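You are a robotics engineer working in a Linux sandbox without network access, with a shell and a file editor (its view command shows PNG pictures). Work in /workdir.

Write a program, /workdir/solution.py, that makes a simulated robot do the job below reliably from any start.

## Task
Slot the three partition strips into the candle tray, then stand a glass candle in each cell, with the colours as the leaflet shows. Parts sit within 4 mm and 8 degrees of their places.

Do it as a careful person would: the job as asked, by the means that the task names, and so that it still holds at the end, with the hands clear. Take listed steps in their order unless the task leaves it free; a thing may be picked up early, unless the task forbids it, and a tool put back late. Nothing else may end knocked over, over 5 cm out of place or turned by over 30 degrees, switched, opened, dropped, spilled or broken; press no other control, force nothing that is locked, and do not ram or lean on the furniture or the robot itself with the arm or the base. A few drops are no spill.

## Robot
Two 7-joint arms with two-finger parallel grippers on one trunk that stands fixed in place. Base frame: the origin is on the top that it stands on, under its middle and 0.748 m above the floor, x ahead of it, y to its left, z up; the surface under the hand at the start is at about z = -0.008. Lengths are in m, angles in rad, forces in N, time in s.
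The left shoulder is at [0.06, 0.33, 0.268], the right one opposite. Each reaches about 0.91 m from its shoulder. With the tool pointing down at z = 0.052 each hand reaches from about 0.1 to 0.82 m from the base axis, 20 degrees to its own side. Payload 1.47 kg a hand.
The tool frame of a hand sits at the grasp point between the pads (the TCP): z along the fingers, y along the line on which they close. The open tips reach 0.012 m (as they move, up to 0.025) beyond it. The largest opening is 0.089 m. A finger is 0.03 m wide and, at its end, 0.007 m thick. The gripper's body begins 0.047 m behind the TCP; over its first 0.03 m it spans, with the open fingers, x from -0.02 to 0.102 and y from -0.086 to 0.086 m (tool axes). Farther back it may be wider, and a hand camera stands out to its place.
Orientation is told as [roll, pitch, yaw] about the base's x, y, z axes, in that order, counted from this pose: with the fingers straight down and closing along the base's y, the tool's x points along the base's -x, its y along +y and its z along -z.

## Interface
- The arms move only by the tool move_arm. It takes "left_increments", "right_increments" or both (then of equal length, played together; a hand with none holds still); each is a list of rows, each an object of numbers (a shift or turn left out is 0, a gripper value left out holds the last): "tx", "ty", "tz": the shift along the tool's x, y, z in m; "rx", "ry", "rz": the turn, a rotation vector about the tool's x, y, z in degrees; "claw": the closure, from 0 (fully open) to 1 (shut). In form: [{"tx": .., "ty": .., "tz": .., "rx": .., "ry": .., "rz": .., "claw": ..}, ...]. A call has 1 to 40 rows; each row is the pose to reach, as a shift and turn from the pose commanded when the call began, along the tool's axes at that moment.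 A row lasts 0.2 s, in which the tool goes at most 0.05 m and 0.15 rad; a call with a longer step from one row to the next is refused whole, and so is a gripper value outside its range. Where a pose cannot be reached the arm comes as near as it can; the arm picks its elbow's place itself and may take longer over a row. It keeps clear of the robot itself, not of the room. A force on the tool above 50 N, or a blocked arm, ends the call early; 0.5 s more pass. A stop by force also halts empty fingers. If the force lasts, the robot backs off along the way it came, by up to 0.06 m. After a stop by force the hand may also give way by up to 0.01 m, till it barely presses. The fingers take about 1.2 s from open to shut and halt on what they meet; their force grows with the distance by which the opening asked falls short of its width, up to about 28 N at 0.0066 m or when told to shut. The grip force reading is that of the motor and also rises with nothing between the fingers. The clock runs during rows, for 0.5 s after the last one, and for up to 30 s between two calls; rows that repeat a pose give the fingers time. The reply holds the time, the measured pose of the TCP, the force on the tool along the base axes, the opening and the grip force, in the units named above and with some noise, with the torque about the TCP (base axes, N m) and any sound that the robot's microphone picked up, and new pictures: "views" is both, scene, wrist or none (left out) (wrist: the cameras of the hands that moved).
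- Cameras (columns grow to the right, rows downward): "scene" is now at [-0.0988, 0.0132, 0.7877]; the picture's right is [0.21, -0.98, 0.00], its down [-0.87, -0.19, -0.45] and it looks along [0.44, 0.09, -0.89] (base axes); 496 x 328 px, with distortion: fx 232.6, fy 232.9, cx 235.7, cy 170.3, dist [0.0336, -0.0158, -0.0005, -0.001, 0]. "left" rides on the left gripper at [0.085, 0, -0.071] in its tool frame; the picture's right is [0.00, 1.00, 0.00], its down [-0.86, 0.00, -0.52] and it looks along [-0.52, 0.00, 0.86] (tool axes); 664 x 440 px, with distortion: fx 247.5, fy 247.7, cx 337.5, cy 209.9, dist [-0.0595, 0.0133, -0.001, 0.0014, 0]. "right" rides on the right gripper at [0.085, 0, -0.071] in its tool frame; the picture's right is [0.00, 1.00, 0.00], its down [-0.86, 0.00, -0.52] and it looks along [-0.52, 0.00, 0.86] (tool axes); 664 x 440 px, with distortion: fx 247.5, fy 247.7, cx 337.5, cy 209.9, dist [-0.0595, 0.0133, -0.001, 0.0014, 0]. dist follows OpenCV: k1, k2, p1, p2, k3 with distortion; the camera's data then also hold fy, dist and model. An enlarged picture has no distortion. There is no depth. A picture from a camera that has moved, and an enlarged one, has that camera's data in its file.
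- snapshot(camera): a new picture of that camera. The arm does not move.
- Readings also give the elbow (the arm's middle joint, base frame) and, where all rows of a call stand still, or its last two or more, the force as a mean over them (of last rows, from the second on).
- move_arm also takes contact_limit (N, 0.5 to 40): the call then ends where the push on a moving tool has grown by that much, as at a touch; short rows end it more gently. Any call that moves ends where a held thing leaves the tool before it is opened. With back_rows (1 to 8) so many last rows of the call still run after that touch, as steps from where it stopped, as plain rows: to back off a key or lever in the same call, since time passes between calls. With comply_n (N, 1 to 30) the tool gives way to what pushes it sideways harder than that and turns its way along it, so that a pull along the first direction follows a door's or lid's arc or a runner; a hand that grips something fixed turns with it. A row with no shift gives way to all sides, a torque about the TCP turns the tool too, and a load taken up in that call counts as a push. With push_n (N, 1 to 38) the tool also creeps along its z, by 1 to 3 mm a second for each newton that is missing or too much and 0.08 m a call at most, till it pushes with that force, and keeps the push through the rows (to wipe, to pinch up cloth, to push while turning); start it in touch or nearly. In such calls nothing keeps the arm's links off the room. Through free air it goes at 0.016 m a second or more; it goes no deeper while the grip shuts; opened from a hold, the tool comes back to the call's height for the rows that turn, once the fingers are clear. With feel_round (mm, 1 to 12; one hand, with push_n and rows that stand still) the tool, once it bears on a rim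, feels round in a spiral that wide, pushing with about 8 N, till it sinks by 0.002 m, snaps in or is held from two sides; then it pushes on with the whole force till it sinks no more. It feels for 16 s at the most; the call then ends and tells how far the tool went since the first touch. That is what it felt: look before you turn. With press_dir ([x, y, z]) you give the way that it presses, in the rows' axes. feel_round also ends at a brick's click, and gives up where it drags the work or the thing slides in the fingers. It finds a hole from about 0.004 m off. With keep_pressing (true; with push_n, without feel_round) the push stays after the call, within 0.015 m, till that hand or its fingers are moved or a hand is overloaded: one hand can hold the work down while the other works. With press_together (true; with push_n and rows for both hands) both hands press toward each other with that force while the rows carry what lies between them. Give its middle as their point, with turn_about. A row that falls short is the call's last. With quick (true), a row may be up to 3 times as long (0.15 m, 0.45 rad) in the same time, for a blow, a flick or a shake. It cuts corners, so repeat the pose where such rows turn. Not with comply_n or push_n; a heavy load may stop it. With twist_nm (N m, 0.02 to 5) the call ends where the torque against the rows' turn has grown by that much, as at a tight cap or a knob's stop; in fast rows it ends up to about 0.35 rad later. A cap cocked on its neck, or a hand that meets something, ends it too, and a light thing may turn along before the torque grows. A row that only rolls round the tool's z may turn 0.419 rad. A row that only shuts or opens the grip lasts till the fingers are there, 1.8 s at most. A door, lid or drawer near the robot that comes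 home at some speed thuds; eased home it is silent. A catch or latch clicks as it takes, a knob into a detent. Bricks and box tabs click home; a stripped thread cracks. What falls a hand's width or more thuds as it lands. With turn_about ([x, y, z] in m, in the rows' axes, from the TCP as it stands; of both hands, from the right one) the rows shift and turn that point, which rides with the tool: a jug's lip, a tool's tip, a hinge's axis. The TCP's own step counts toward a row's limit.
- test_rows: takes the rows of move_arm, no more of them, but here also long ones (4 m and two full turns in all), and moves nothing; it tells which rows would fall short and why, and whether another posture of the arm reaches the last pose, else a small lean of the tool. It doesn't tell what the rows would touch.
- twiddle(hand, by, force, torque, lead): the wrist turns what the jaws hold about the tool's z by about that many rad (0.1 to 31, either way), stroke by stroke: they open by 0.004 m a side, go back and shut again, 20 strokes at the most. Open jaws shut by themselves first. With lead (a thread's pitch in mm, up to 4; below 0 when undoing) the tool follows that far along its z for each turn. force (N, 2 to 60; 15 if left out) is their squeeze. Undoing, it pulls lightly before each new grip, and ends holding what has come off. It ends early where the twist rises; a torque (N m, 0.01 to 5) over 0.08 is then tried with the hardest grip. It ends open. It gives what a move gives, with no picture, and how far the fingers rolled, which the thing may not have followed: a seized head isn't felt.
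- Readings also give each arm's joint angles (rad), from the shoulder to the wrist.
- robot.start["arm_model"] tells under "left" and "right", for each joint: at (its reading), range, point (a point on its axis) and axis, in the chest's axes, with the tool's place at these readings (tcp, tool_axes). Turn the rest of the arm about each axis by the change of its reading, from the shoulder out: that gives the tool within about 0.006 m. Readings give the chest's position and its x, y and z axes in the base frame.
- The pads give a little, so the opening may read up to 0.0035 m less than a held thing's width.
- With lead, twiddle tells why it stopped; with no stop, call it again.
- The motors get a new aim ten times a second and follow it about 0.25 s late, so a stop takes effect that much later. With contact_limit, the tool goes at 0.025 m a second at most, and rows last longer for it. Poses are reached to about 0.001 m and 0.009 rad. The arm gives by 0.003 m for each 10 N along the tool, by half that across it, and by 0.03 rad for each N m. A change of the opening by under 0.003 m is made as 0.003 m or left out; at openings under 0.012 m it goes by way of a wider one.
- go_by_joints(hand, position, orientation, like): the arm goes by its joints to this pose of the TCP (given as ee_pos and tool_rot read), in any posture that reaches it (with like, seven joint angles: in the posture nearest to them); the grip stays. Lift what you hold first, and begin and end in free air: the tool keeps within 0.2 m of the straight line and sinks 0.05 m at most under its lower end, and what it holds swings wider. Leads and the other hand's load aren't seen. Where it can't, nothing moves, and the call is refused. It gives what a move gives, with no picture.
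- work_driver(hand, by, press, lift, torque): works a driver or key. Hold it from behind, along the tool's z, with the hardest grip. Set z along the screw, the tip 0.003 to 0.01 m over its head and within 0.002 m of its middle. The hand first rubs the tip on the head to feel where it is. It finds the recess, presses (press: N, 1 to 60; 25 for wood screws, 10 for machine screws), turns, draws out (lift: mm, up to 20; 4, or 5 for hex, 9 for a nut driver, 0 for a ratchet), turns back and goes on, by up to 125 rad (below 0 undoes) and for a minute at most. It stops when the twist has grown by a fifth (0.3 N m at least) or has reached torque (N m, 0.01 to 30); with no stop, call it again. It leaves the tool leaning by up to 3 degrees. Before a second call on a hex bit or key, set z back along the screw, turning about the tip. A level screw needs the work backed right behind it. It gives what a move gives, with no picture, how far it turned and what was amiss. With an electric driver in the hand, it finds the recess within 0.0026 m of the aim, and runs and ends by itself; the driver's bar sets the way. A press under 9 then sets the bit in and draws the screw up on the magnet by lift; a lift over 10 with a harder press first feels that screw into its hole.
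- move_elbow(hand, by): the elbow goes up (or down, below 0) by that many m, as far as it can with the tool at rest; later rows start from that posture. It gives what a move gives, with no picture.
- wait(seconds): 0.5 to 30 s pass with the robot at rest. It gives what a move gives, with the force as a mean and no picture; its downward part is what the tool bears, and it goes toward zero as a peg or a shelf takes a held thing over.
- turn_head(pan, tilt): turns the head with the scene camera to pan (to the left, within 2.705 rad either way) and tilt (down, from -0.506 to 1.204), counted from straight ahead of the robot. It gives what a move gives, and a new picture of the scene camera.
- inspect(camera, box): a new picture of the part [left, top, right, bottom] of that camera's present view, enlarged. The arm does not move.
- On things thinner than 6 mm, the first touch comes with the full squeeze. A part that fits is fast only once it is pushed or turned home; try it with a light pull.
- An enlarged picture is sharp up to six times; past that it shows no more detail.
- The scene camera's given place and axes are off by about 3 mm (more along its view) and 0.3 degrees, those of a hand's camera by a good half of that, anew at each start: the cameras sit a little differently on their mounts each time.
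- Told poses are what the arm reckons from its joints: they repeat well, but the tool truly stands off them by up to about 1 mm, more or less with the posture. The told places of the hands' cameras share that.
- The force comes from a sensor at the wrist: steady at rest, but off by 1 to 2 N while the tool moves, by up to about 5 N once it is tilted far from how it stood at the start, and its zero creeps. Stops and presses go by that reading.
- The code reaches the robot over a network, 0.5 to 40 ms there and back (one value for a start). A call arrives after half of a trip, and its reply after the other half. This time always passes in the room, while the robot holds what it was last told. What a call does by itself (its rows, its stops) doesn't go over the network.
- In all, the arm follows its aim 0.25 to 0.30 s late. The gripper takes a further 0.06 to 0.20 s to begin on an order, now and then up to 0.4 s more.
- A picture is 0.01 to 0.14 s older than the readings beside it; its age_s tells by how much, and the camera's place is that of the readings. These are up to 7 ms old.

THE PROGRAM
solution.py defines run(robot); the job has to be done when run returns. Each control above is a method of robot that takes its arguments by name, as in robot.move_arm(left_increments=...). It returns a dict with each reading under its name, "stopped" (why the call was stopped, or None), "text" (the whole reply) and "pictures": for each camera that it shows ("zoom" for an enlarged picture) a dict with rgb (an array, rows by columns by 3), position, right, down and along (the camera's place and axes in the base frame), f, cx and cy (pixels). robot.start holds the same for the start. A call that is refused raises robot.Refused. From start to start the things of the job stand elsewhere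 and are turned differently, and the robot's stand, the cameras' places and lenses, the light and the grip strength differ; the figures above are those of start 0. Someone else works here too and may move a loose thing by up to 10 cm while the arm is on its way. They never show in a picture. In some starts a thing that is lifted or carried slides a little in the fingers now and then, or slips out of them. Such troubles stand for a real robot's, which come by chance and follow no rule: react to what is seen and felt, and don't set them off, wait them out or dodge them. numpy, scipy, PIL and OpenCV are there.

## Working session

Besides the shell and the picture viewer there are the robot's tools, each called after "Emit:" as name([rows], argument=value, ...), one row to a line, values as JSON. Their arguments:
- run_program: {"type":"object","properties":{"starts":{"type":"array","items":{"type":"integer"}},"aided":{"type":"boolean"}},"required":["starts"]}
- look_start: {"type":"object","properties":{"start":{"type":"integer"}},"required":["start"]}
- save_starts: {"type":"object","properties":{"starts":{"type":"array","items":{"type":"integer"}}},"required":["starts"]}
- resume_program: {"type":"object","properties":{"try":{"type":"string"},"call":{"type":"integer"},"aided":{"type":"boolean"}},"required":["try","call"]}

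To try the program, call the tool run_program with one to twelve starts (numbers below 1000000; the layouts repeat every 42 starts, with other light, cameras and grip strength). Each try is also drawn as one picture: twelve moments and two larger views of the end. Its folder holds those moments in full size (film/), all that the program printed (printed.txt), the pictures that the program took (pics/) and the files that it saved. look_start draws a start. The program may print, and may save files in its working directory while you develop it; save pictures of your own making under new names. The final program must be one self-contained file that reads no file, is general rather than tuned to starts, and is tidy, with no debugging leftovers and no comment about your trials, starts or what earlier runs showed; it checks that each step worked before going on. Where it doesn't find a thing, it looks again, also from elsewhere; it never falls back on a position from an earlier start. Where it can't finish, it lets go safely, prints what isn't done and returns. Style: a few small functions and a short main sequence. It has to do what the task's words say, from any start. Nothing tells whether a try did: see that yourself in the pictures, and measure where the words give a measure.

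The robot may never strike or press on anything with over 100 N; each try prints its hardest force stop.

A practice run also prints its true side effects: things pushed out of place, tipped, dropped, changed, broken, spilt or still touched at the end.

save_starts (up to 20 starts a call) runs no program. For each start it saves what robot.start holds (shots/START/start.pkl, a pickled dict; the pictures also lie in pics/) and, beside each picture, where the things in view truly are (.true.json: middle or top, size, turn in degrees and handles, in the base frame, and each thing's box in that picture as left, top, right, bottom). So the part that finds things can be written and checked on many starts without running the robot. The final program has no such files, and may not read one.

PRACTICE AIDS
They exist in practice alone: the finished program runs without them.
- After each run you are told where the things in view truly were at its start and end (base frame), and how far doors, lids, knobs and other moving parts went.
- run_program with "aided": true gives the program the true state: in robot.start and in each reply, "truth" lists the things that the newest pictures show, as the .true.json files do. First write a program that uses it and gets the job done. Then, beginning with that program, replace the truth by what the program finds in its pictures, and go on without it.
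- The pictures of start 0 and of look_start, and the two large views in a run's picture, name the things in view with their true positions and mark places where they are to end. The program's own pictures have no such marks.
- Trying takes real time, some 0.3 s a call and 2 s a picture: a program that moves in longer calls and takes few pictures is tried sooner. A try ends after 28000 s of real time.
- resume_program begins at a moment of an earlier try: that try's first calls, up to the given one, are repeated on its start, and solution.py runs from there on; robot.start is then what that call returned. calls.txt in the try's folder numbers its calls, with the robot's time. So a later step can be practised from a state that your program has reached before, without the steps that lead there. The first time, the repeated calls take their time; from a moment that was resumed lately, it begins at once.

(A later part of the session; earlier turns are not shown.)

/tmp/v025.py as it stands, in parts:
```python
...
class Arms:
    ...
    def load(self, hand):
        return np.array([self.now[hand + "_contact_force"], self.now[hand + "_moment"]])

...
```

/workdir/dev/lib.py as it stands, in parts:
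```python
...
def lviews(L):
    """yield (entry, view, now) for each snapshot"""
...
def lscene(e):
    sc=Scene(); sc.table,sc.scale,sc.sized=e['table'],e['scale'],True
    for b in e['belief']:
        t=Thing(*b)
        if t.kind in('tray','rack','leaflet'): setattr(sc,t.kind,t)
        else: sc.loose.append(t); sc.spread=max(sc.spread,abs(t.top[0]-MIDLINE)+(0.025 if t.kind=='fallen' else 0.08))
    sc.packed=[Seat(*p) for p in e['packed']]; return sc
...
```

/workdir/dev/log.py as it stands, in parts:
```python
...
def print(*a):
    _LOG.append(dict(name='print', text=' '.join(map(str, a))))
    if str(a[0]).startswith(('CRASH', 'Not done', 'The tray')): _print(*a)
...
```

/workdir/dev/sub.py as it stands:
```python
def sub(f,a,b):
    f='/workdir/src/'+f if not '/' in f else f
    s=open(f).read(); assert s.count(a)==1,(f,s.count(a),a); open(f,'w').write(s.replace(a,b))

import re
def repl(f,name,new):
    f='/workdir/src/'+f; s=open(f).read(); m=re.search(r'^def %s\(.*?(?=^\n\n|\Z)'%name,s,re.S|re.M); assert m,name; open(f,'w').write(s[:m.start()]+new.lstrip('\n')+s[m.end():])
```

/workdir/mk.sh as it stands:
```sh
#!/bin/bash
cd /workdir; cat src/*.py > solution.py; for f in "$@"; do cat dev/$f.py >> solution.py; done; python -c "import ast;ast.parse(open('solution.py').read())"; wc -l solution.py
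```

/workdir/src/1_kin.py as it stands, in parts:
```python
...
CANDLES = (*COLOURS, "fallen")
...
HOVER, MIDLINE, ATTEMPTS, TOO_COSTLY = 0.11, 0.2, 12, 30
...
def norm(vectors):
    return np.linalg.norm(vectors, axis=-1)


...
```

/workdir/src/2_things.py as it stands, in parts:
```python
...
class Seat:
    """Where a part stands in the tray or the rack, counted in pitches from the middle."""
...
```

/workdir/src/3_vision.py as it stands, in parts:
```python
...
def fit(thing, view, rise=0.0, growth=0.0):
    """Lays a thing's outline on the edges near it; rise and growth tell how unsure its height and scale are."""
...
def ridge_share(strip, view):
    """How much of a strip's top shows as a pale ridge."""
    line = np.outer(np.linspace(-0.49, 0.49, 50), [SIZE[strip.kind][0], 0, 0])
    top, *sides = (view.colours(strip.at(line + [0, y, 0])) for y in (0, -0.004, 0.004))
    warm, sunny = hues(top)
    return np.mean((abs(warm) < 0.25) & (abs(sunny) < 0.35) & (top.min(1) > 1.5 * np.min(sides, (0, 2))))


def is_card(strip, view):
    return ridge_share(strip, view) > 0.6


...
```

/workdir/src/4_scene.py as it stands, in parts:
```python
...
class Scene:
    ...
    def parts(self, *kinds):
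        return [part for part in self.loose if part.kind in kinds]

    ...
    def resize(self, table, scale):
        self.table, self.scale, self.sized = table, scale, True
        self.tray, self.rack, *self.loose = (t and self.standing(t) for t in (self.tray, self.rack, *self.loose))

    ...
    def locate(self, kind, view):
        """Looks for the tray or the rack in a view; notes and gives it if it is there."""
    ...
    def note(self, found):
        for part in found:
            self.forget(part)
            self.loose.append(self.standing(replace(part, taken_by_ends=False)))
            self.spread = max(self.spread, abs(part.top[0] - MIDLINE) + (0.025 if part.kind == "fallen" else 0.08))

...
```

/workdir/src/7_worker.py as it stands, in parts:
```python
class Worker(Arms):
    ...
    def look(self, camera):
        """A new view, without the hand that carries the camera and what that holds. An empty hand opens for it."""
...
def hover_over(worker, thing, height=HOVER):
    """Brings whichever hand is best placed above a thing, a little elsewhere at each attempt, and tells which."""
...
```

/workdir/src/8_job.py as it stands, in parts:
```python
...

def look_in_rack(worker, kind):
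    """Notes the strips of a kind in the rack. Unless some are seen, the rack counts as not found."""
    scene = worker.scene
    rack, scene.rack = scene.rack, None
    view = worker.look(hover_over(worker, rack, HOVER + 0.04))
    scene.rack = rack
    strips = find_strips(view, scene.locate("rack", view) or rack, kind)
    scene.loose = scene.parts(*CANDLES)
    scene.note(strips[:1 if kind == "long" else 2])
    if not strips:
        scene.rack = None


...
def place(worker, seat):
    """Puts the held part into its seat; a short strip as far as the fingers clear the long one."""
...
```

View /workdir/view/a.png

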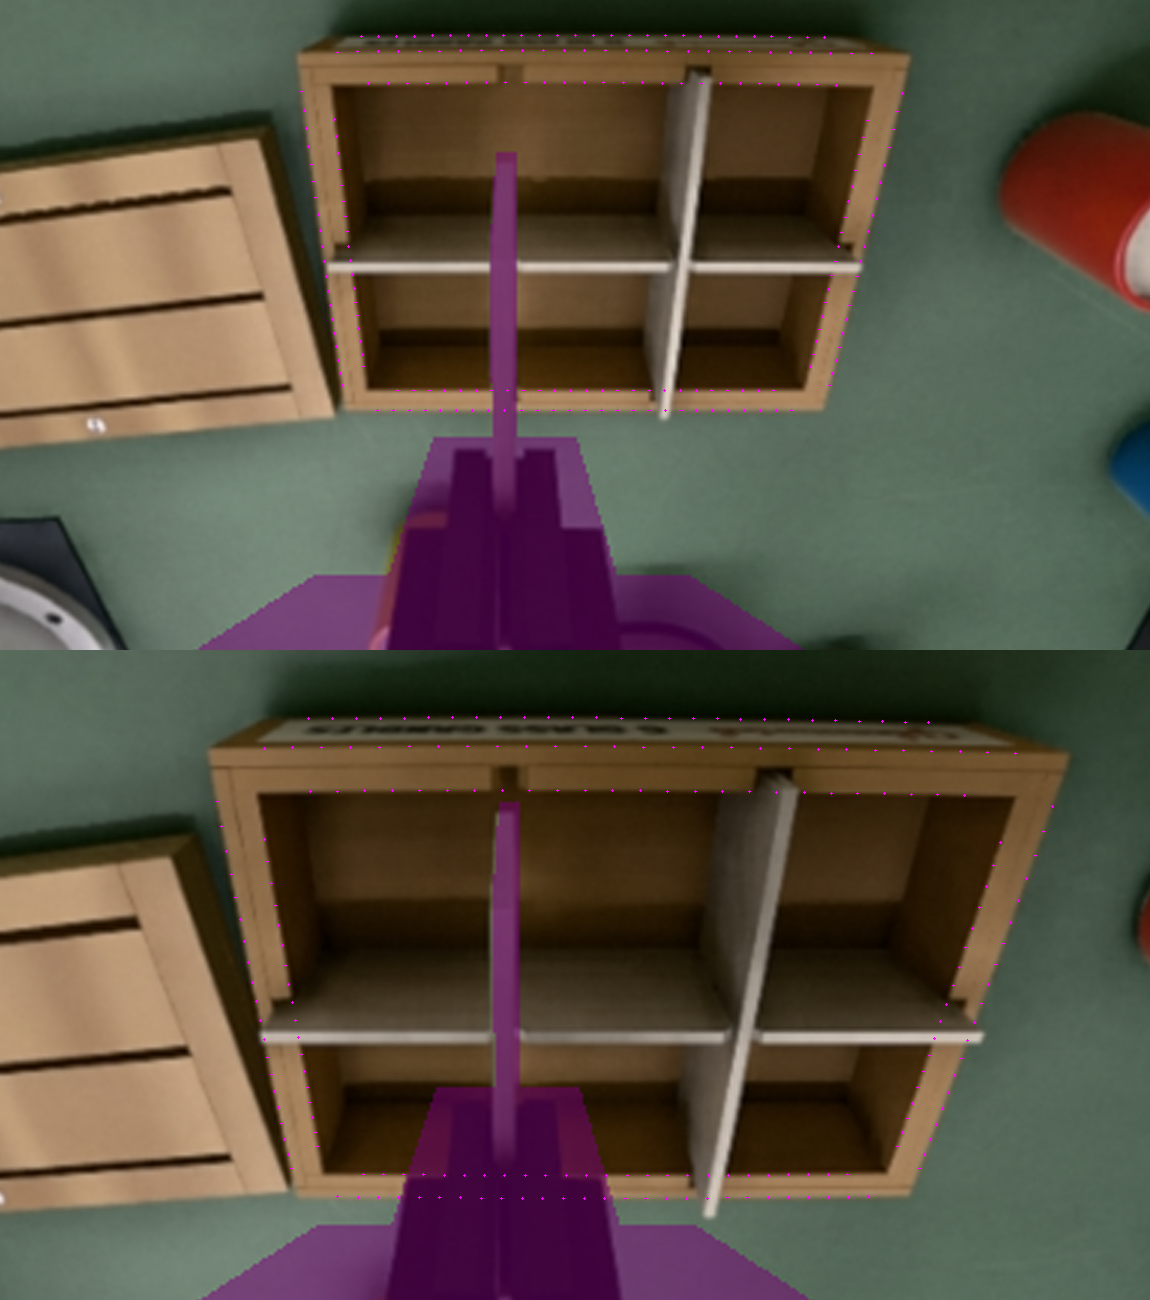

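```bash
cd /workdir && python - <<'E'
exec(open('dev/sub.py').read())
repl('3_vision.py','find_strips','''
def find_strip(view, rack, kind):
    """The clearest strip of a kind that stands in the rack's grooves, or None."""
    shifts = np.linspace(-0.7, 0.7, 13) if kind == "short" else (-0.2, 0, 0.2)
    sightings = [fit(Seat(kind, "rack", x, groove).place(rack), view) for x, groove in product(shifts, (-1, 0, 1))]
    strips = [seen for seen in sightings if seen and seen.score > 0.15 and is_card(seen.thing, view)]
    return max(strips, key=lambda seen: seen.score + 2 * ridge_share(seen.thing, view)).thing if strips else None
''')
repl('8_job.py','look_in_rack','''
def look_in_rack(worker, kind):
    """Notes a strip of a kind in the rack. Unless one is seen, the rack counts as not found."""
    scene = worker.scene
    rack, scene.rack, scene.loose = scene.rack, None, scene.parts(*CANDLES)
    view = worker.look(hover_over(worker, rack, HOVER + 0.04))
    scene.rack = rack
    if strip := find_strip(view, scene.locate("rack", view) or rack, kind):
        scene.note([strip])
    else:
        scene.rack = None
''')
E
cat > dev/t48.py <<'E'
exec(open('dev/lib.py').read())
import gc
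bad=0;n=0
for f in sorted(glob.glob('runs/0[23]*/log.pkl')):
    L=pickle.load(open(f,'rb'))
    for e,v,now in lviews([L[0]]+[e for e in L[1:] if 'stack' in e and len(e['packed'])<3]):
        if 'look_in_rack' not in e['stack']: continue
        nx=[x for x in L if x.get('n')==e['n']+1]
        if not nx: continue
        S=lscene(nx[0]); kind='short' if e['packed'] else 'long'
        if not S.rack: continue
        s=find_strip(v,S.rack,kind); n+=1
        T=[np.array(t['centre']) for t in e['reply'].get('truth',[]) if t['name'].startswith(kind)] or [t.top for t in S.parts(kind)]
        d=min(norm((s.top-t)[:2]) for t in T)*1000 if s and T else 99
        if d>2.5: print(f,e['n'],kind,round(d,1),'truth' in e['reply'])
    del L; gc.collect()
print(n)
E
python dev/t48.py; rm dev/stripviews.pkl; ./mk.sh log
```

```text
131
1515 solution.py
```

Emit:
run_program(starts=[92,93,94,95,96,97,98,99,100,101,102,103])

```text
start 92: the program ran to its end; ended at 517 s after 340 calls; force stops 0; side effects: none; picture: runs/032_start92/film.png
truly, at the start (base frame, m): candle tray middle [0.229, -0.228, 0.017], turned 175.0 degrees; long partition strip middle [0.279, 0.021, 0.027], turned -83.0 degrees; short partition strip middle [0.198, 0.012, 0.027], turned -83.0 degrees; short partition strip middle [0.239, 0.017, 0.027], turned -83.0 degrees; glass candle middle [0.443, -0.569, 0.032], turned 66.0 degrees; glass candle middle [0.393, -0.315, 0.032], turned -113.0 degrees; glass candle middle [0.285, -0.566, 0.032], turned 172.0 degrees; glass candle middle [0.132, -0.452, 0.032], turned -55.0 degrees; glass candle middle [0.343, -0.075, 0.032], turned -67.0 degrees; glass candle middle [0.264, -0.383, 0.032], turned -51.0 degrees; leaflet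 middle [0.582, -0.248, 0.123], turned -88.0 degrees
truly, at the end (base frame, m): candle tray middle [0.229, -0.228, 0.017], turned 175.0 degrees; long partition strip middle [0.228, -0.229, 0.025], turned -5.0 degrees; short partition strip middle [0.257, -0.231, 0.025], turned -95.0 degrees; short partition strip middle [0.2, -0.226, 0.025], turned -95.0 degrees; glass candle middle [0.283, -0.26, 0.036], turned 75.0 degrees; glass candle middle [0.226, -0.257, 0.036], turned -116.0 degrees; glass candle middle [0.287, -0.205, 0.036], turned -103.0 degrees; glass candle middle [0.171, -0.251, 0.036], turned 1.0 degrees; glass candle middle [0.231, -0.2, 0.036], turned -102.0 degrees; glass candle middle [0.175, -0.195, 0.036], turned -10.0 degrees; partition strip carton middle [0.76, -0.663, 0.071], turned -79.0 degrees; leaflet middle [0.582, -0.248, 0.123], turned -88.0 degrees
The tray is packed.
colours yrbybr table -0.0024 scale 1.0164 real 509 cpu 27

start 93: the program ran to its end; ended at 450 s after 299 calls; force stops 0; side effects: none; picture: runs/032_start93/film.png
truly, at the start (base frame, m): candle tray middle [0.394, 0.108, 0.017], turned -96.0 degrees; long partition strip middle [0.331, 0.318, 0.028], turned -94.0 degrees; short partition strip middle [0.247, 0.323, 0.028], turned -94.0 degrees; short partition strip middle [0.289, 0.32, 0.028], turned -94.0 degrees; glass candle middle [0.091, -0.192, 0.033], turned -108.0 degrees; glass candle middle [0.094, -0.076, 0.033], turned -76.0 degrees; glass candle middle [0.386, -0.04, 0.033], turned 101.0 degrees; glass candle middle [0.126, 0.023, 0.033], turned -41.0 degrees; glass candle middle [0.192, -0.112, 0.033], turned -37.0 degrees; glass candle middle [0.193, -0.232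, 0.033], turned -105.0 degrees; leaflet middle [0.597, 0.2, 0.135], turned -94.0 degrees; partition strip carton middle [0.683, -0.44, 0.064], turned -90.0 degrees
truly, at the end (base frame, m): candle tray middle [0.395, 0.109, 0.017], turned -96.0 degrees; long partition strip middle [0.395, 0.109, 0.026], turned -96.0 degrees; short partition strip middle [0.399, 0.138, 0.026], turned 174.0 degrees; short partition strip middle [0.393, 0.08, 0.026], turned 174.0 degrees; glass candle middle [0.431, 0.163, 0.037], turned -129.0 degrees; glass candle middle [0.424, 0.106, 0.037], turned -8.0 degrees; glass candle middle [0.373, 0.17, 0.037], turned 95.0 degrees; glass candle middle [0.418, 0.048, 0.037], turned -62.0 degrees; glass candle middle [0.367, 0.111, 0.037], turned 47.0 degrees; glass candle middle [0.36, 0.054, 0.037], turned -156.0 degrees; partition strip carton middle [0.683, -0.44, 0.064], turned -90.0 degrees
The tray is packed.
colours yrbybr table -0.0026 scale 1.0472 real 486 cpu 25

start 94: the program ran to its end; ended at 500 s after 332 calls; force stops 0; side effects: none; picture: runs/032_start94/film.png
truly, at the start (base frame, m): candle tray middle [0.211, 0.212, 0.015], turned -174.0 degrees; long partition strip middle [0.274, 0.39, 0.025], turned -87.0 degrees; short partition strip middle [0.198, 0.385, 0.025], turned -87.0 degrees; short partition strip middle [0.236, 0.387, 0.025], turned -87.0 degrees; glass candle middle [0.122, -0.021, 0.029], turned 166.0 degrees; glass candle middle [0.422, 0.067, 0.029], turned 9.0 degrees; glass candle middle [0.242, -0.114, 0.029], turned -92.0 degrees; glass candle middle [0.204, 0.043, 0.029], turned -42.0 degrees; glass candle middle [0.014, -0.149, 0.029], turned -30.0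 degrees; glass candle middle [0.394, 0.252, 0.029], turned -27.0 degrees; leaflet middle [0.597, 0.187, 0.136], turned -81.0 degrees
truly, at the end (base frame, m): candle tray middle [0.21, 0.213, 0.015], turned -174.0 degrees; long partition strip middle [0.21, 0.213, 0.023], turned -174.0 degrees; short partition strip middle [0.236, 0.216, 0.023], turned -84.0 degrees; short partition strip middle [0.184, 0.211, 0.023], turned -84.0 degrees; glass candle middle [0.155, 0.236, 0.033], turned 141.0 degrees; glass candle middle [0.207, 0.24, 0.033], turned 60.0 degrees; glass candle middle [0.16, 0.183, 0.033], turned -101.0 degrees; glass candle middle [0.26, 0.245, 0.033], turned -82.0 degrees; glass candle middle [0.213, 0.187, 0.033], turned 20.0 degrees; glass candle middle [0.264, 0.193, 0.033], turned 53.0 degrees
The tray is packed.
colours yrbybr table -0.0033 scale 0.9509 real 510 cpu 27

start 95: the program ran to its end; ended at 483 s after 316 calls; force stops 0; side effects: none; picture: runs/032_start95/film.png
truly, at the start (base frame, m): candle tray middle [0.306, 0.164, 0.019], turned 164.0 degrees; long partition strip middle [0.327, 0.361, 0.029], turned -95.0 degrees; short partition strip middle [0.243, 0.368, 0.029], turned -95.0 degrees; short partition strip middle [0.285, 0.364, 0.029], turned -95.0 degrees; glass candle middle [0.03, -0.121, 0.035], turned 24.0 degrees; glass candle middle [0.199, -0.088, 0.035], turned -16.0 degrees; glass candle middle [0.385, 0.018, 0.035], turned 112.0 degrees; glass candle middle [0.375, -0.186, 0.035], turned 123.0 degrees; glass candle middle [0.165, -0.219, 0.035], turned -75.0 degrees; glass candle middle [0.283, -0.093, 0.035], turned -138.0 degrees; leaflet middle [0.584, -0.011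, 0.122], turned -101.0 degrees
truly, at the end (base frame, m): candle tray middle [0.307, 0.165, 0.019], turned 164.0 degrees; long partition strip middle [0.307, 0.165, 0.027], turned 164.0 degrees; short partition strip middle [0.279, 0.173, 0.027], turned -106.0 degrees; short partition strip middle [0.335, 0.157, 0.027], turned -106.0 degrees; glass candle middle [0.355, 0.121, 0.039], turned 128.0 degrees; glass candle middle [0.299, 0.137, 0.039], turned 27.0 degrees; glass candle middle [0.371, 0.177, 0.039], turned -174.0 degrees; glass candle middle [0.243, 0.154, 0.039], turned 107.0 degrees; glass candle middle [0.316, 0.192, 0.039], turned -167.0 degrees; glass candle middle [0.259, 0.209, 0.039], turned -94.0 degrees; partition strip carton middle [0.665, -0.403, 0.066], turned -91.0 degrees
The tray is packed.
colours yrbybr table -0.0008 scale 1.0487 real 486 cpu 24

start 96: the program ran to its end; ended at 449 s after 291 calls; force stops 0; side effects: none; picture: runs/032_start96/film.png
truly, at the start (base frame, m): candle tray middle [0.271, 0.035, 0.015], turned -166.0 degrees; long partition strip middle [0.209, 0.212, 0.026], turned -85.0 degrees; short partition strip middle [0.126, 0.205, 0.026], turned -85.0 degrees; short partition strip middle [0.167, 0.208, 0.026], turned -85.0 degrees; glass candle middle [0.265, -0.128, 0.031], turned 47.0 degrees; glass candle middle [0.183, -0.123, 0.031], turned 164.0 degrees; glass candle middle [0.333, -0.257, 0.031], turned -174.0 degrees; glass candle middle [0.052, -0.141, 0.031], turned 146.0 degrees; glass candle middle [0.153, -0.239, 0.031], turned -127.0 degrees; glass candle middle [0.256, -0.308, 0.031], turned -160.0 degrees; leaflet middle [0.526, -0.09, 0.126], turned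 -85.0 degrees; partition strip carton middle [0.667, -0.488, 0.062], turned -81.0 degrees
truly, at the end (base frame, m): candle tray middle [0.27, 0.035, 0.015], turned -166.0 degrees; long partition strip middle [0.269, 0.036, 0.023], turned -166.0 degrees; short partition strip middle [0.297, 0.042, 0.023], turned 104.0 degrees; short partition strip middle [0.242, 0.029, 0.023], turned 104.0 degrees; glass candle middle [0.209, 0.05, 0.035], turned 90.0 degrees; glass candle middle [0.264, 0.062, 0.035], turned -167.0 degrees; glass candle middle [0.222, -0.005, 0.035], turned -131.0 degrees; glass candle middle [0.319, 0.076, 0.035], turned -155.0 degrees; glass candle middle [0.278, 0.008, 0.035], turned 127.0 degrees; glass candle middle [0.333, 0.02, 0.035], turned -101.0 degrees; partition strip carton middle [0.667, -0.488, 0.062], turned -81.0 degrees
The tray is packed.
colours yrbybr table -0.0041 scale 1.0238 real 467 cpu 24

start 97: the program ran to its end; ended at 517 s after 336 calls; force stops 0; side effects: none; picture: runs/032_start97/film.png
truly, at the start (base frame, m): candle tray middle [0.179, 0.157, 0.018], turned 150.0 degrees; long partition strip middle [0.288, 0.349, 0.028], turned -94.0 degrees; short partition strip middle [0.21, 0.354, 0.028], turned -94.0 degrees; short partition strip middle [0.249, 0.352, 0.028], turned -94.0 degrees; glass candle middle [0.338, 0.108, 0.032], turned -124.0 degrees; glass candle middle [0.213, -0.032, 0.032], turned -171.0 degrees; glass candle middle [0.239, -0.251, 0.032], turned -85.0 degrees; glass candle middle [0.121, -0.023, 0.032], turned 116.0 degrees; glass candle middle [0.134, -0.149, 0.032], turned 175.0 degrees; glass candle middle [0.357, -0.067, 0.032], turned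 -177.0 degrees; leaflet middle [0.56, 0.022, 0.136], turned -87.0 degrees
truly, at the end (base frame, m): candle tray middle [0.179, 0.155, 0.018], turned 151.0 degrees; long partition strip middle [0.179, 0.155, 0.026], turned -29.0 degrees; short partition strip middle [0.156, 0.169, 0.026], turned -120.0 degrees; short partition strip middle [0.202, 0.142, 0.026], turned -120.0 degrees; glass candle middle [0.213, 0.106, 0.036], turned -78.0 degrees; glass candle middle [0.166, 0.132, 0.036], turned -179.0 degrees; glass candle middle [0.239, 0.152, 0.036], turned 21.0 degrees; glass candle middle [0.12, 0.158, 0.036], turned 132.0 degrees; glass candle middle [0.193, 0.179, 0.036], turned 151.0 degrees; glass candle middle [0.146, 0.205, 0.036], turned 79.0 degrees; partition strip carton middle [0.642, -0.41, 0.065], turned -90.0 degrees
The tray is packed.
colours yrbybr table -0.0010 scale 0.9665 real 539 cpu 27

start 98: the program ran to its end; ended at 424 s after 277 calls; force stops 0; side effects: none; picture: runs/032_start98/film.png
truly, at the start (base frame, m): candle tray middle [0.262, 0.011, 0.019], turned -91.0 degrees; long partition strip middle [0.28, 0.24, 0.029], turned -84.0 degrees; short partition strip middle [0.196, 0.231, 0.029], turned -84.0 degrees; short partition strip middle [0.238, 0.236, 0.029], turned -84.0 degrees; glass candle middle [0.239, -0.154, 0.035], turned 105.0 degrees; glass candle middle [0.396, 0.029, 0.035], turned 142.0 degrees; glass candle middle [0.415, -0.054, 0.035], turned 7.0 degrees; glass candle middle [0.131, -0.101, 0.035], turned -11.0 degrees; glass candle middle [0.153, 0.212, 0.035], turned 180.0 degrees; glass candle middle [0.233, -0.265, 0.035], turned 1.0 degrees; leaflet middle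 [0.604, -0.022, 0.133], turned -98.0 degrees
truly, at the end (base frame, m): candle tray middle [0.262, 0.011, 0.019], turned -92.0 degrees; long partition strip middle [0.263, 0.012, 0.027], turned -92.0 degrees; short partition strip middle [0.263, 0.04, 0.027], turned 178.0 degrees; short partition strip middle [0.261, -0.018, 0.027], turned 178.0 degrees; glass candle middle [0.231, -0.047, 0.039], turned 104.0 degrees; glass candle middle [0.232, 0.011, 0.039], turned 107.0 degrees; glass candle middle [0.29, -0.048, 0.039], turned -10.0 degrees; glass candle middle [0.235, 0.069, 0.039], turned 2.0 degrees; glass candle middle [0.291, 0.01, 0.039], turned -151.0 degrees; glass candle middle [0.294, 0.067, 0.039], turned 98.0 degrees; partition strip carton middle [0.748, -0.453, 0.066], turned -80.0 degrees
The tray is packed.
colours yrbybr table -0.0008 scale 1.0485 real 458 cpu 22

start 99: the program ran to its end; ended at 467 s after 305 calls; force stops 0; side effects: none; picture: runs/032_start99/film.png
truly, at the start (base frame, m): candle tray middle [0.205, 0.137, 0.009], turned 65.0 degrees; long partition strip middle [0.259, 0.422, 0.018], turned -85.0 degrees; short partition strip middle [0.182, 0.414, 0.018], turned -85.0 degrees; short partition strip middle [0.22, 0.418, 0.018], turned -85.0 degrees; glass candle middle [0.154, -0.074, 0.023], turned 115.0 degrees; glass candle middle [0.372, 0.327, 0.023], turned 94.0 degrees; glass candle middle [0.236, -0.073, 0.023], turned -58.0 degrees; glass candle middle [0.371, 0.188, 0.023], turned 98.0 degrees; glass candle middle [0.087, -0.2, 0.023], turned 148.0 degrees; glass candle middle [0.34, -0.19, 0.023], turned -41.0 degrees; leaflet middle [0.562, 0.14, 0.132], turned -82.0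 degrees
truly, at the end (base frame, m): candle tray middle [0.204, 0.135, 0.008], turned 65.0 degrees; long partition strip middle [0.205, 0.135, 0.016], turned 65.0 degrees; short partition strip middle [0.216, 0.159, 0.016], turned 155.0 degrees; short partition strip middle [0.193, 0.111, 0.016], turned 155.0 degrees; glass candle middle [0.252, 0.172, 0.027], turned 61.0 degrees; glass candle middle [0.18, 0.146, 0.027], turned -21.0 degrees; glass candle middle [0.202, 0.194, 0.027], turned -23.0 degrees; glass candle middle [0.206, 0.075, 0.027], turned 58.0 degrees; glass candle middle [0.228, 0.123, 0.027], turned 48.0 degrees; glass candle middle [0.158, 0.097, 0.027], turned 9.0 degrees
The tray is packed.
colours yrbybr table -0.0094 scale 0.9620 real 496 cpu 27

start 100: the program ran to its end; ended at 482 s after 309 calls; force stops 0; side effects: none; picture: runs/032_start100/film.png
truly, at the start (base frame, m): candle tray middle [0.071, 0.179, 0.013], turned 170.0 degrees; long partition strip middle [0.295, 0.26, 0.022], turned -86.0 degrees; short partition strip middle [0.218, 0.255, 0.022], turned -86.0 degrees; short partition strip middle [0.256, 0.258, 0.022], turned -86.0 degrees; glass candle middle [0.394, -0.215, 0.027], turned 160.0 degrees; glass candle middle [0.553, -0.258, 0.027], turned 95.0 degrees; glass candle middle [0.261, -0.247, 0.027], turned 20.0 degrees; glass candle middle [0.343, -0.319, 0.027], turned -86.0 degrees; glass candle middle [0.226, -0.142, 0.027], turned 123.0 degrees; glass candle middle [0.382, -0.011, 0.027], turned -51.0 degrees; leaflet middle [0.603, 0.049, 0.127], turned -83.0 degrees
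truly, at the end (base frame, m): candle tray middle [0.07, 0.179, 0.013], turned 170.0 degrees; long partition strip middle [0.071, 0.179, 0.02], turned -10.0 degrees; short partition strip middle [0.097, 0.175, 0.02], turned 80.0 degrees; short partition strip middle [0.044, 0.184, 0.02], turned 80.0 degrees; glass candle middle [0.022, 0.215, 0.031], turned 121.0 degrees; glass candle middle [0.065, 0.153, 0.031], turned -90.0 degrees; glass candle middle [0.127, 0.197, 0.031], turned -80.0 degrees; glass candle middle [0.013, 0.162, 0.031], turned 69.0 degrees; glass candle middle [0.075, 0.206, 0.031], turned -20.0 degrees; glass candle middle [0.118, 0.143, 0.031], turned 45.0 degrees; partition strip carton middle [0.745, -0.445, 0.061], turned -82.0 degrees
The tray is packed.
colours yrbybr table -0.0054 scale 0.9598 real 504 cpu 31

start 101: the program ran to its end; ended at 426 s after 286 calls; force stops 0; side effects: none; picture: runs/032_start101/film.png
truly, at the start (base frame, m): candle tray middle [0.307, 0.031, 0.016], turned 166.0 degrees; long partition strip middle [0.271, 0.305, 0.026], turned -87.0 degrees; short partition strip middle [0.185, 0.3, 0.026], turned -87.0 degrees; short partition strip middle [0.228, 0.303, 0.026], turned -87.0 degrees; glass candle middle [-0.001, -0.134, 0.032], turned 63.0 degrees; glass candle middle [0.081, 0.114, 0.032], turned 124.0 degrees; glass candle middle [0.188, -0.229, 0.032], turned -110.0 degrees; glass candle middle [0.337, -0.193, 0.032], turned 157.0 degrees; glass candle middle [0.091, -0.131, 0.032], turned 2.0 degrees; glass candle middle [0.167, -0.137, 0.032], turned 112.0 degrees; leaflet middle [0.556, 0.105, 0.134], turned -82.0 degrees; partition strip carton middle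 [0.706, -0.408, 0.062], turned -83.0 degrees
truly, at the end (base frame, m): candle tray middle [0.307, 0.031, 0.015], turned 166.0 degrees; long partition strip middle [0.307, 0.031, 0.024], turned 166.0 degrees; short partition strip middle [0.279, 0.038, 0.024], turned 76.0 degrees; short partition strip middle [0.336, 0.024, 0.024], turned -104.0 degrees; glass candle middle [0.257, 0.074, 0.036], turned 168.0 degrees; glass candle middle [0.3, 0.002, 0.036], turned 80.0 degrees; glass candle middle [0.243, 0.016, 0.036], turned -63.0 degrees; glass candle middle [0.373, 0.046, 0.036], turned 173.0 degrees; glass candle middle [0.314, 0.06, 0.036], turned -27.0 degrees; glass candle middle [0.358, -0.012, 0.036], turned 128.0 degrees; partition strip carton middle [0.706, -0.408, 0.062], turned -83.0 degrees
The tray is packed.
colours yrbybr table -0.0045 scale 1.0702 real 444 cpu 23

start 102: the program ran to its end; ended at 492 s after 326 calls; force stops 0; side effects: none; picture: runs/032_start102/film.png
truly, at the start (base frame, m): candle tray middle [0.357, -0.137, 0.018], turned 93.0 degrees; long partition strip middle [0.308, 0.081, 0.028], turned -83.0 degrees; short partition strip middle [0.224, 0.071, 0.028], turned -83.0 degrees; short partition strip middle [0.266, 0.076, 0.028], turned -83.0 degrees; glass candle middle [0.322, -0.342, 0.034], turned 105.0 degrees; glass candle middle [0.156, -0.156, 0.034], turned 100.0 degrees; glass candle middle [0.424, -0.366, 0.034], turned 81.0 degrees; glass candle middle [0.401, -0.282, 0.034], turned -68.0 degrees; glass candle middle [0.246, -0.499, 0.034], turned -38.0 degrees; leaflet middle [0.594, -0.128, 0.125], turned -97.0 degrees
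truly, at the end (base frame, m): candle tray middle [0.357, -0.138, 0.018], turned 93.0 degrees; long partition strip middle [0.357, -0.139, 0.026], turned 93.0 degrees; short partition strip middle [0.358, -0.167, 0.026], turned -177.0 degrees; short partition strip middle [0.356, -0.109, 0.026], turned 3.0 degrees; glass candle middle [0.331, -0.199, 0.038], turned -162.0 degrees; glass candle middle [0.386, -0.137, 0.038], turned 133.0 degrees; glass candle middle [0.325, -0.082, 0.038], turned -157.0 degrees; glass candle middle [0.39, -0.196, 0.038], turned 81.0 degrees; glass candle middle [0.328, -0.14, 0.038], turned -36.0 degrees; glass candle middle [0.384, -0.078, 0.038], turned 40.0 degrees; partition strip carton middle [0.79, -0.601, 0.064], turned -79.0 degrees
The tray is packed.
colours yrbybr table -0.0024 scale 1.0584 real 510 cpu 26

start 103: the program ran to its end; ended at 478 s after 303 calls; force stops 0; side effects: none; picture: runs/032_start103/film.png
truly, at the start (base frame, m): candle tray middle [0.208, 0.11, 0.012], turned -15.0 degrees; long partition strip middle [0.339, 0.358, 0.023], turned -95.0 degrees; short partition strip middle [0.256, 0.366, 0.023], turned -95.0 degrees; short partition strip middle [0.298, 0.362, 0.023], turned -95.0 degrees; glass candle middle [0.225, -0.152, 0.028], turned 115.0 degrees; glass candle middle [0.385, 0.156, 0.028], turned 115.0 degrees; glass candle middle [0.201, -0.032, 0.028], turned -38.0 degrees; glass candle middle [0.073, -0.145, 0.028], turned -83.0 degrees; glass candle middle [0.341, -0.142, 0.028], turned 149.0 degrees; glass candle middle [0.309, -0.042, 0.028], turned 19.0 degrees; leaflet middle [0.621, 0.073, 0.122], turned -81.0 degrees
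truly, at the end (base frame, m): candle tray middle [0.207, 0.11, 0.012], turned -15.0 degrees; long partition strip middle [0.207, 0.111, 0.02], turned 165.0 degrees; short partition strip middle [0.179, 0.118, 0.02], turned -105.0 degrees; short partition strip middle [0.234, 0.103, 0.02], turned 75.0 degrees; glass candle middle [0.158, 0.153, 0.032], turned 115.0 degrees; glass candle middle [0.214, 0.138, 0.032], turned 130.0 degrees; glass candle middle [0.142, 0.098, 0.032], turned -98.0 degrees; glass candle middle [0.269, 0.123, 0.032], turned 82.0 degrees; glass candle middle [0.198, 0.083, 0.032], turned 163.0 degrees; glass candle middle [0.255, 0.068, 0.032], turned 33.0 degrees; partition strip carton middle [0.672, -0.409, 0.061], turned -91.0 degrees
The tray is packed.
colours yrbybr table -0.0074 scale 1.0391 real 487 cpu 26
```

```bash
cd /workdir && cp -r src bak/src032 && python dev/rep.py $(ls runs | grep ^032) | grep -v REFUSED; cat > dev/ends.py <<'E'
import sys,glob,cv2,numpy as np
ims=[]
for d in sorted(glob.glob(f'runs/{sys.argv[1]}_*'),key=lambda d:int(d.split('start')[1])):
    z=sorted(glob.glob(d+'/pics/*zoom.png')); p=sorted([f for f in glob.glob(d+'/pics/*.png') if 'left' in f or 'right' in f],key=lambda f:int(f.split('/')[-1].split('_')[0]))
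    if not z: continue
    a=cv2.imread(p[-1])[20:330,130:540].copy(); b=cv2.imread(z[-1]); b=cv2.resize(b,(110,int(110*b.shape[0]/b.shape[1]))); a[-b.shape[0]:,:110]=b
    cv2.putText(a,d.split('start')[1],(5,22),0,.8,(0,0,255),2); ims.append(a)
ims+=[0*ims[0]]*(-len(ims)%4); cv2.imwrite('view/a.png',np.vstack([np.hstack(ims[i:i+4]) for i in range(0,len(ims),4)]))
E
python dev/ends.py 032; ls runs/032_start92/pics | tail -3
```

```text
== 032_start100 calls 309 dscale 0.00% dtable 0.0
   163 >> yellow candle at (0, 0.5) the yellow candle isn't seen where it was
== 032_start101 calls 286 dscale 0.00% dtable 0.0
== 032_start102 calls 326 dscale 0.00% dtable 0.0
   caught c121 c159
== 032_start103 calls 303 dscale 0.00% dtable 0.0
   caught c133
== 032_start92 calls 340 dscale 0.00% dtable 0.0
   caught c168
== 032_start93 calls 299 dscale 0.00% dtable 0.0
== 032_start94 calls 332 dscale 0.00% dtable 0.0
   caught c73
== 032_start95 calls 316 dscale 0.00% dtable 0.0
== 032_start96 calls 291 dscale 0.00% dtable 0.0
   caught c119
== 032_start97 calls 336 dscale 0.00% dtable 0.0
   caught c120 c124 c128 c176 c180
== 032_start98 calls 277 dscale 0.00% dtable 0.0
   caught c52 c85
== 032_start99 calls 305 dscale 0.00% dtable 0.0
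373_right.png
378_right.json
378_right.png
```

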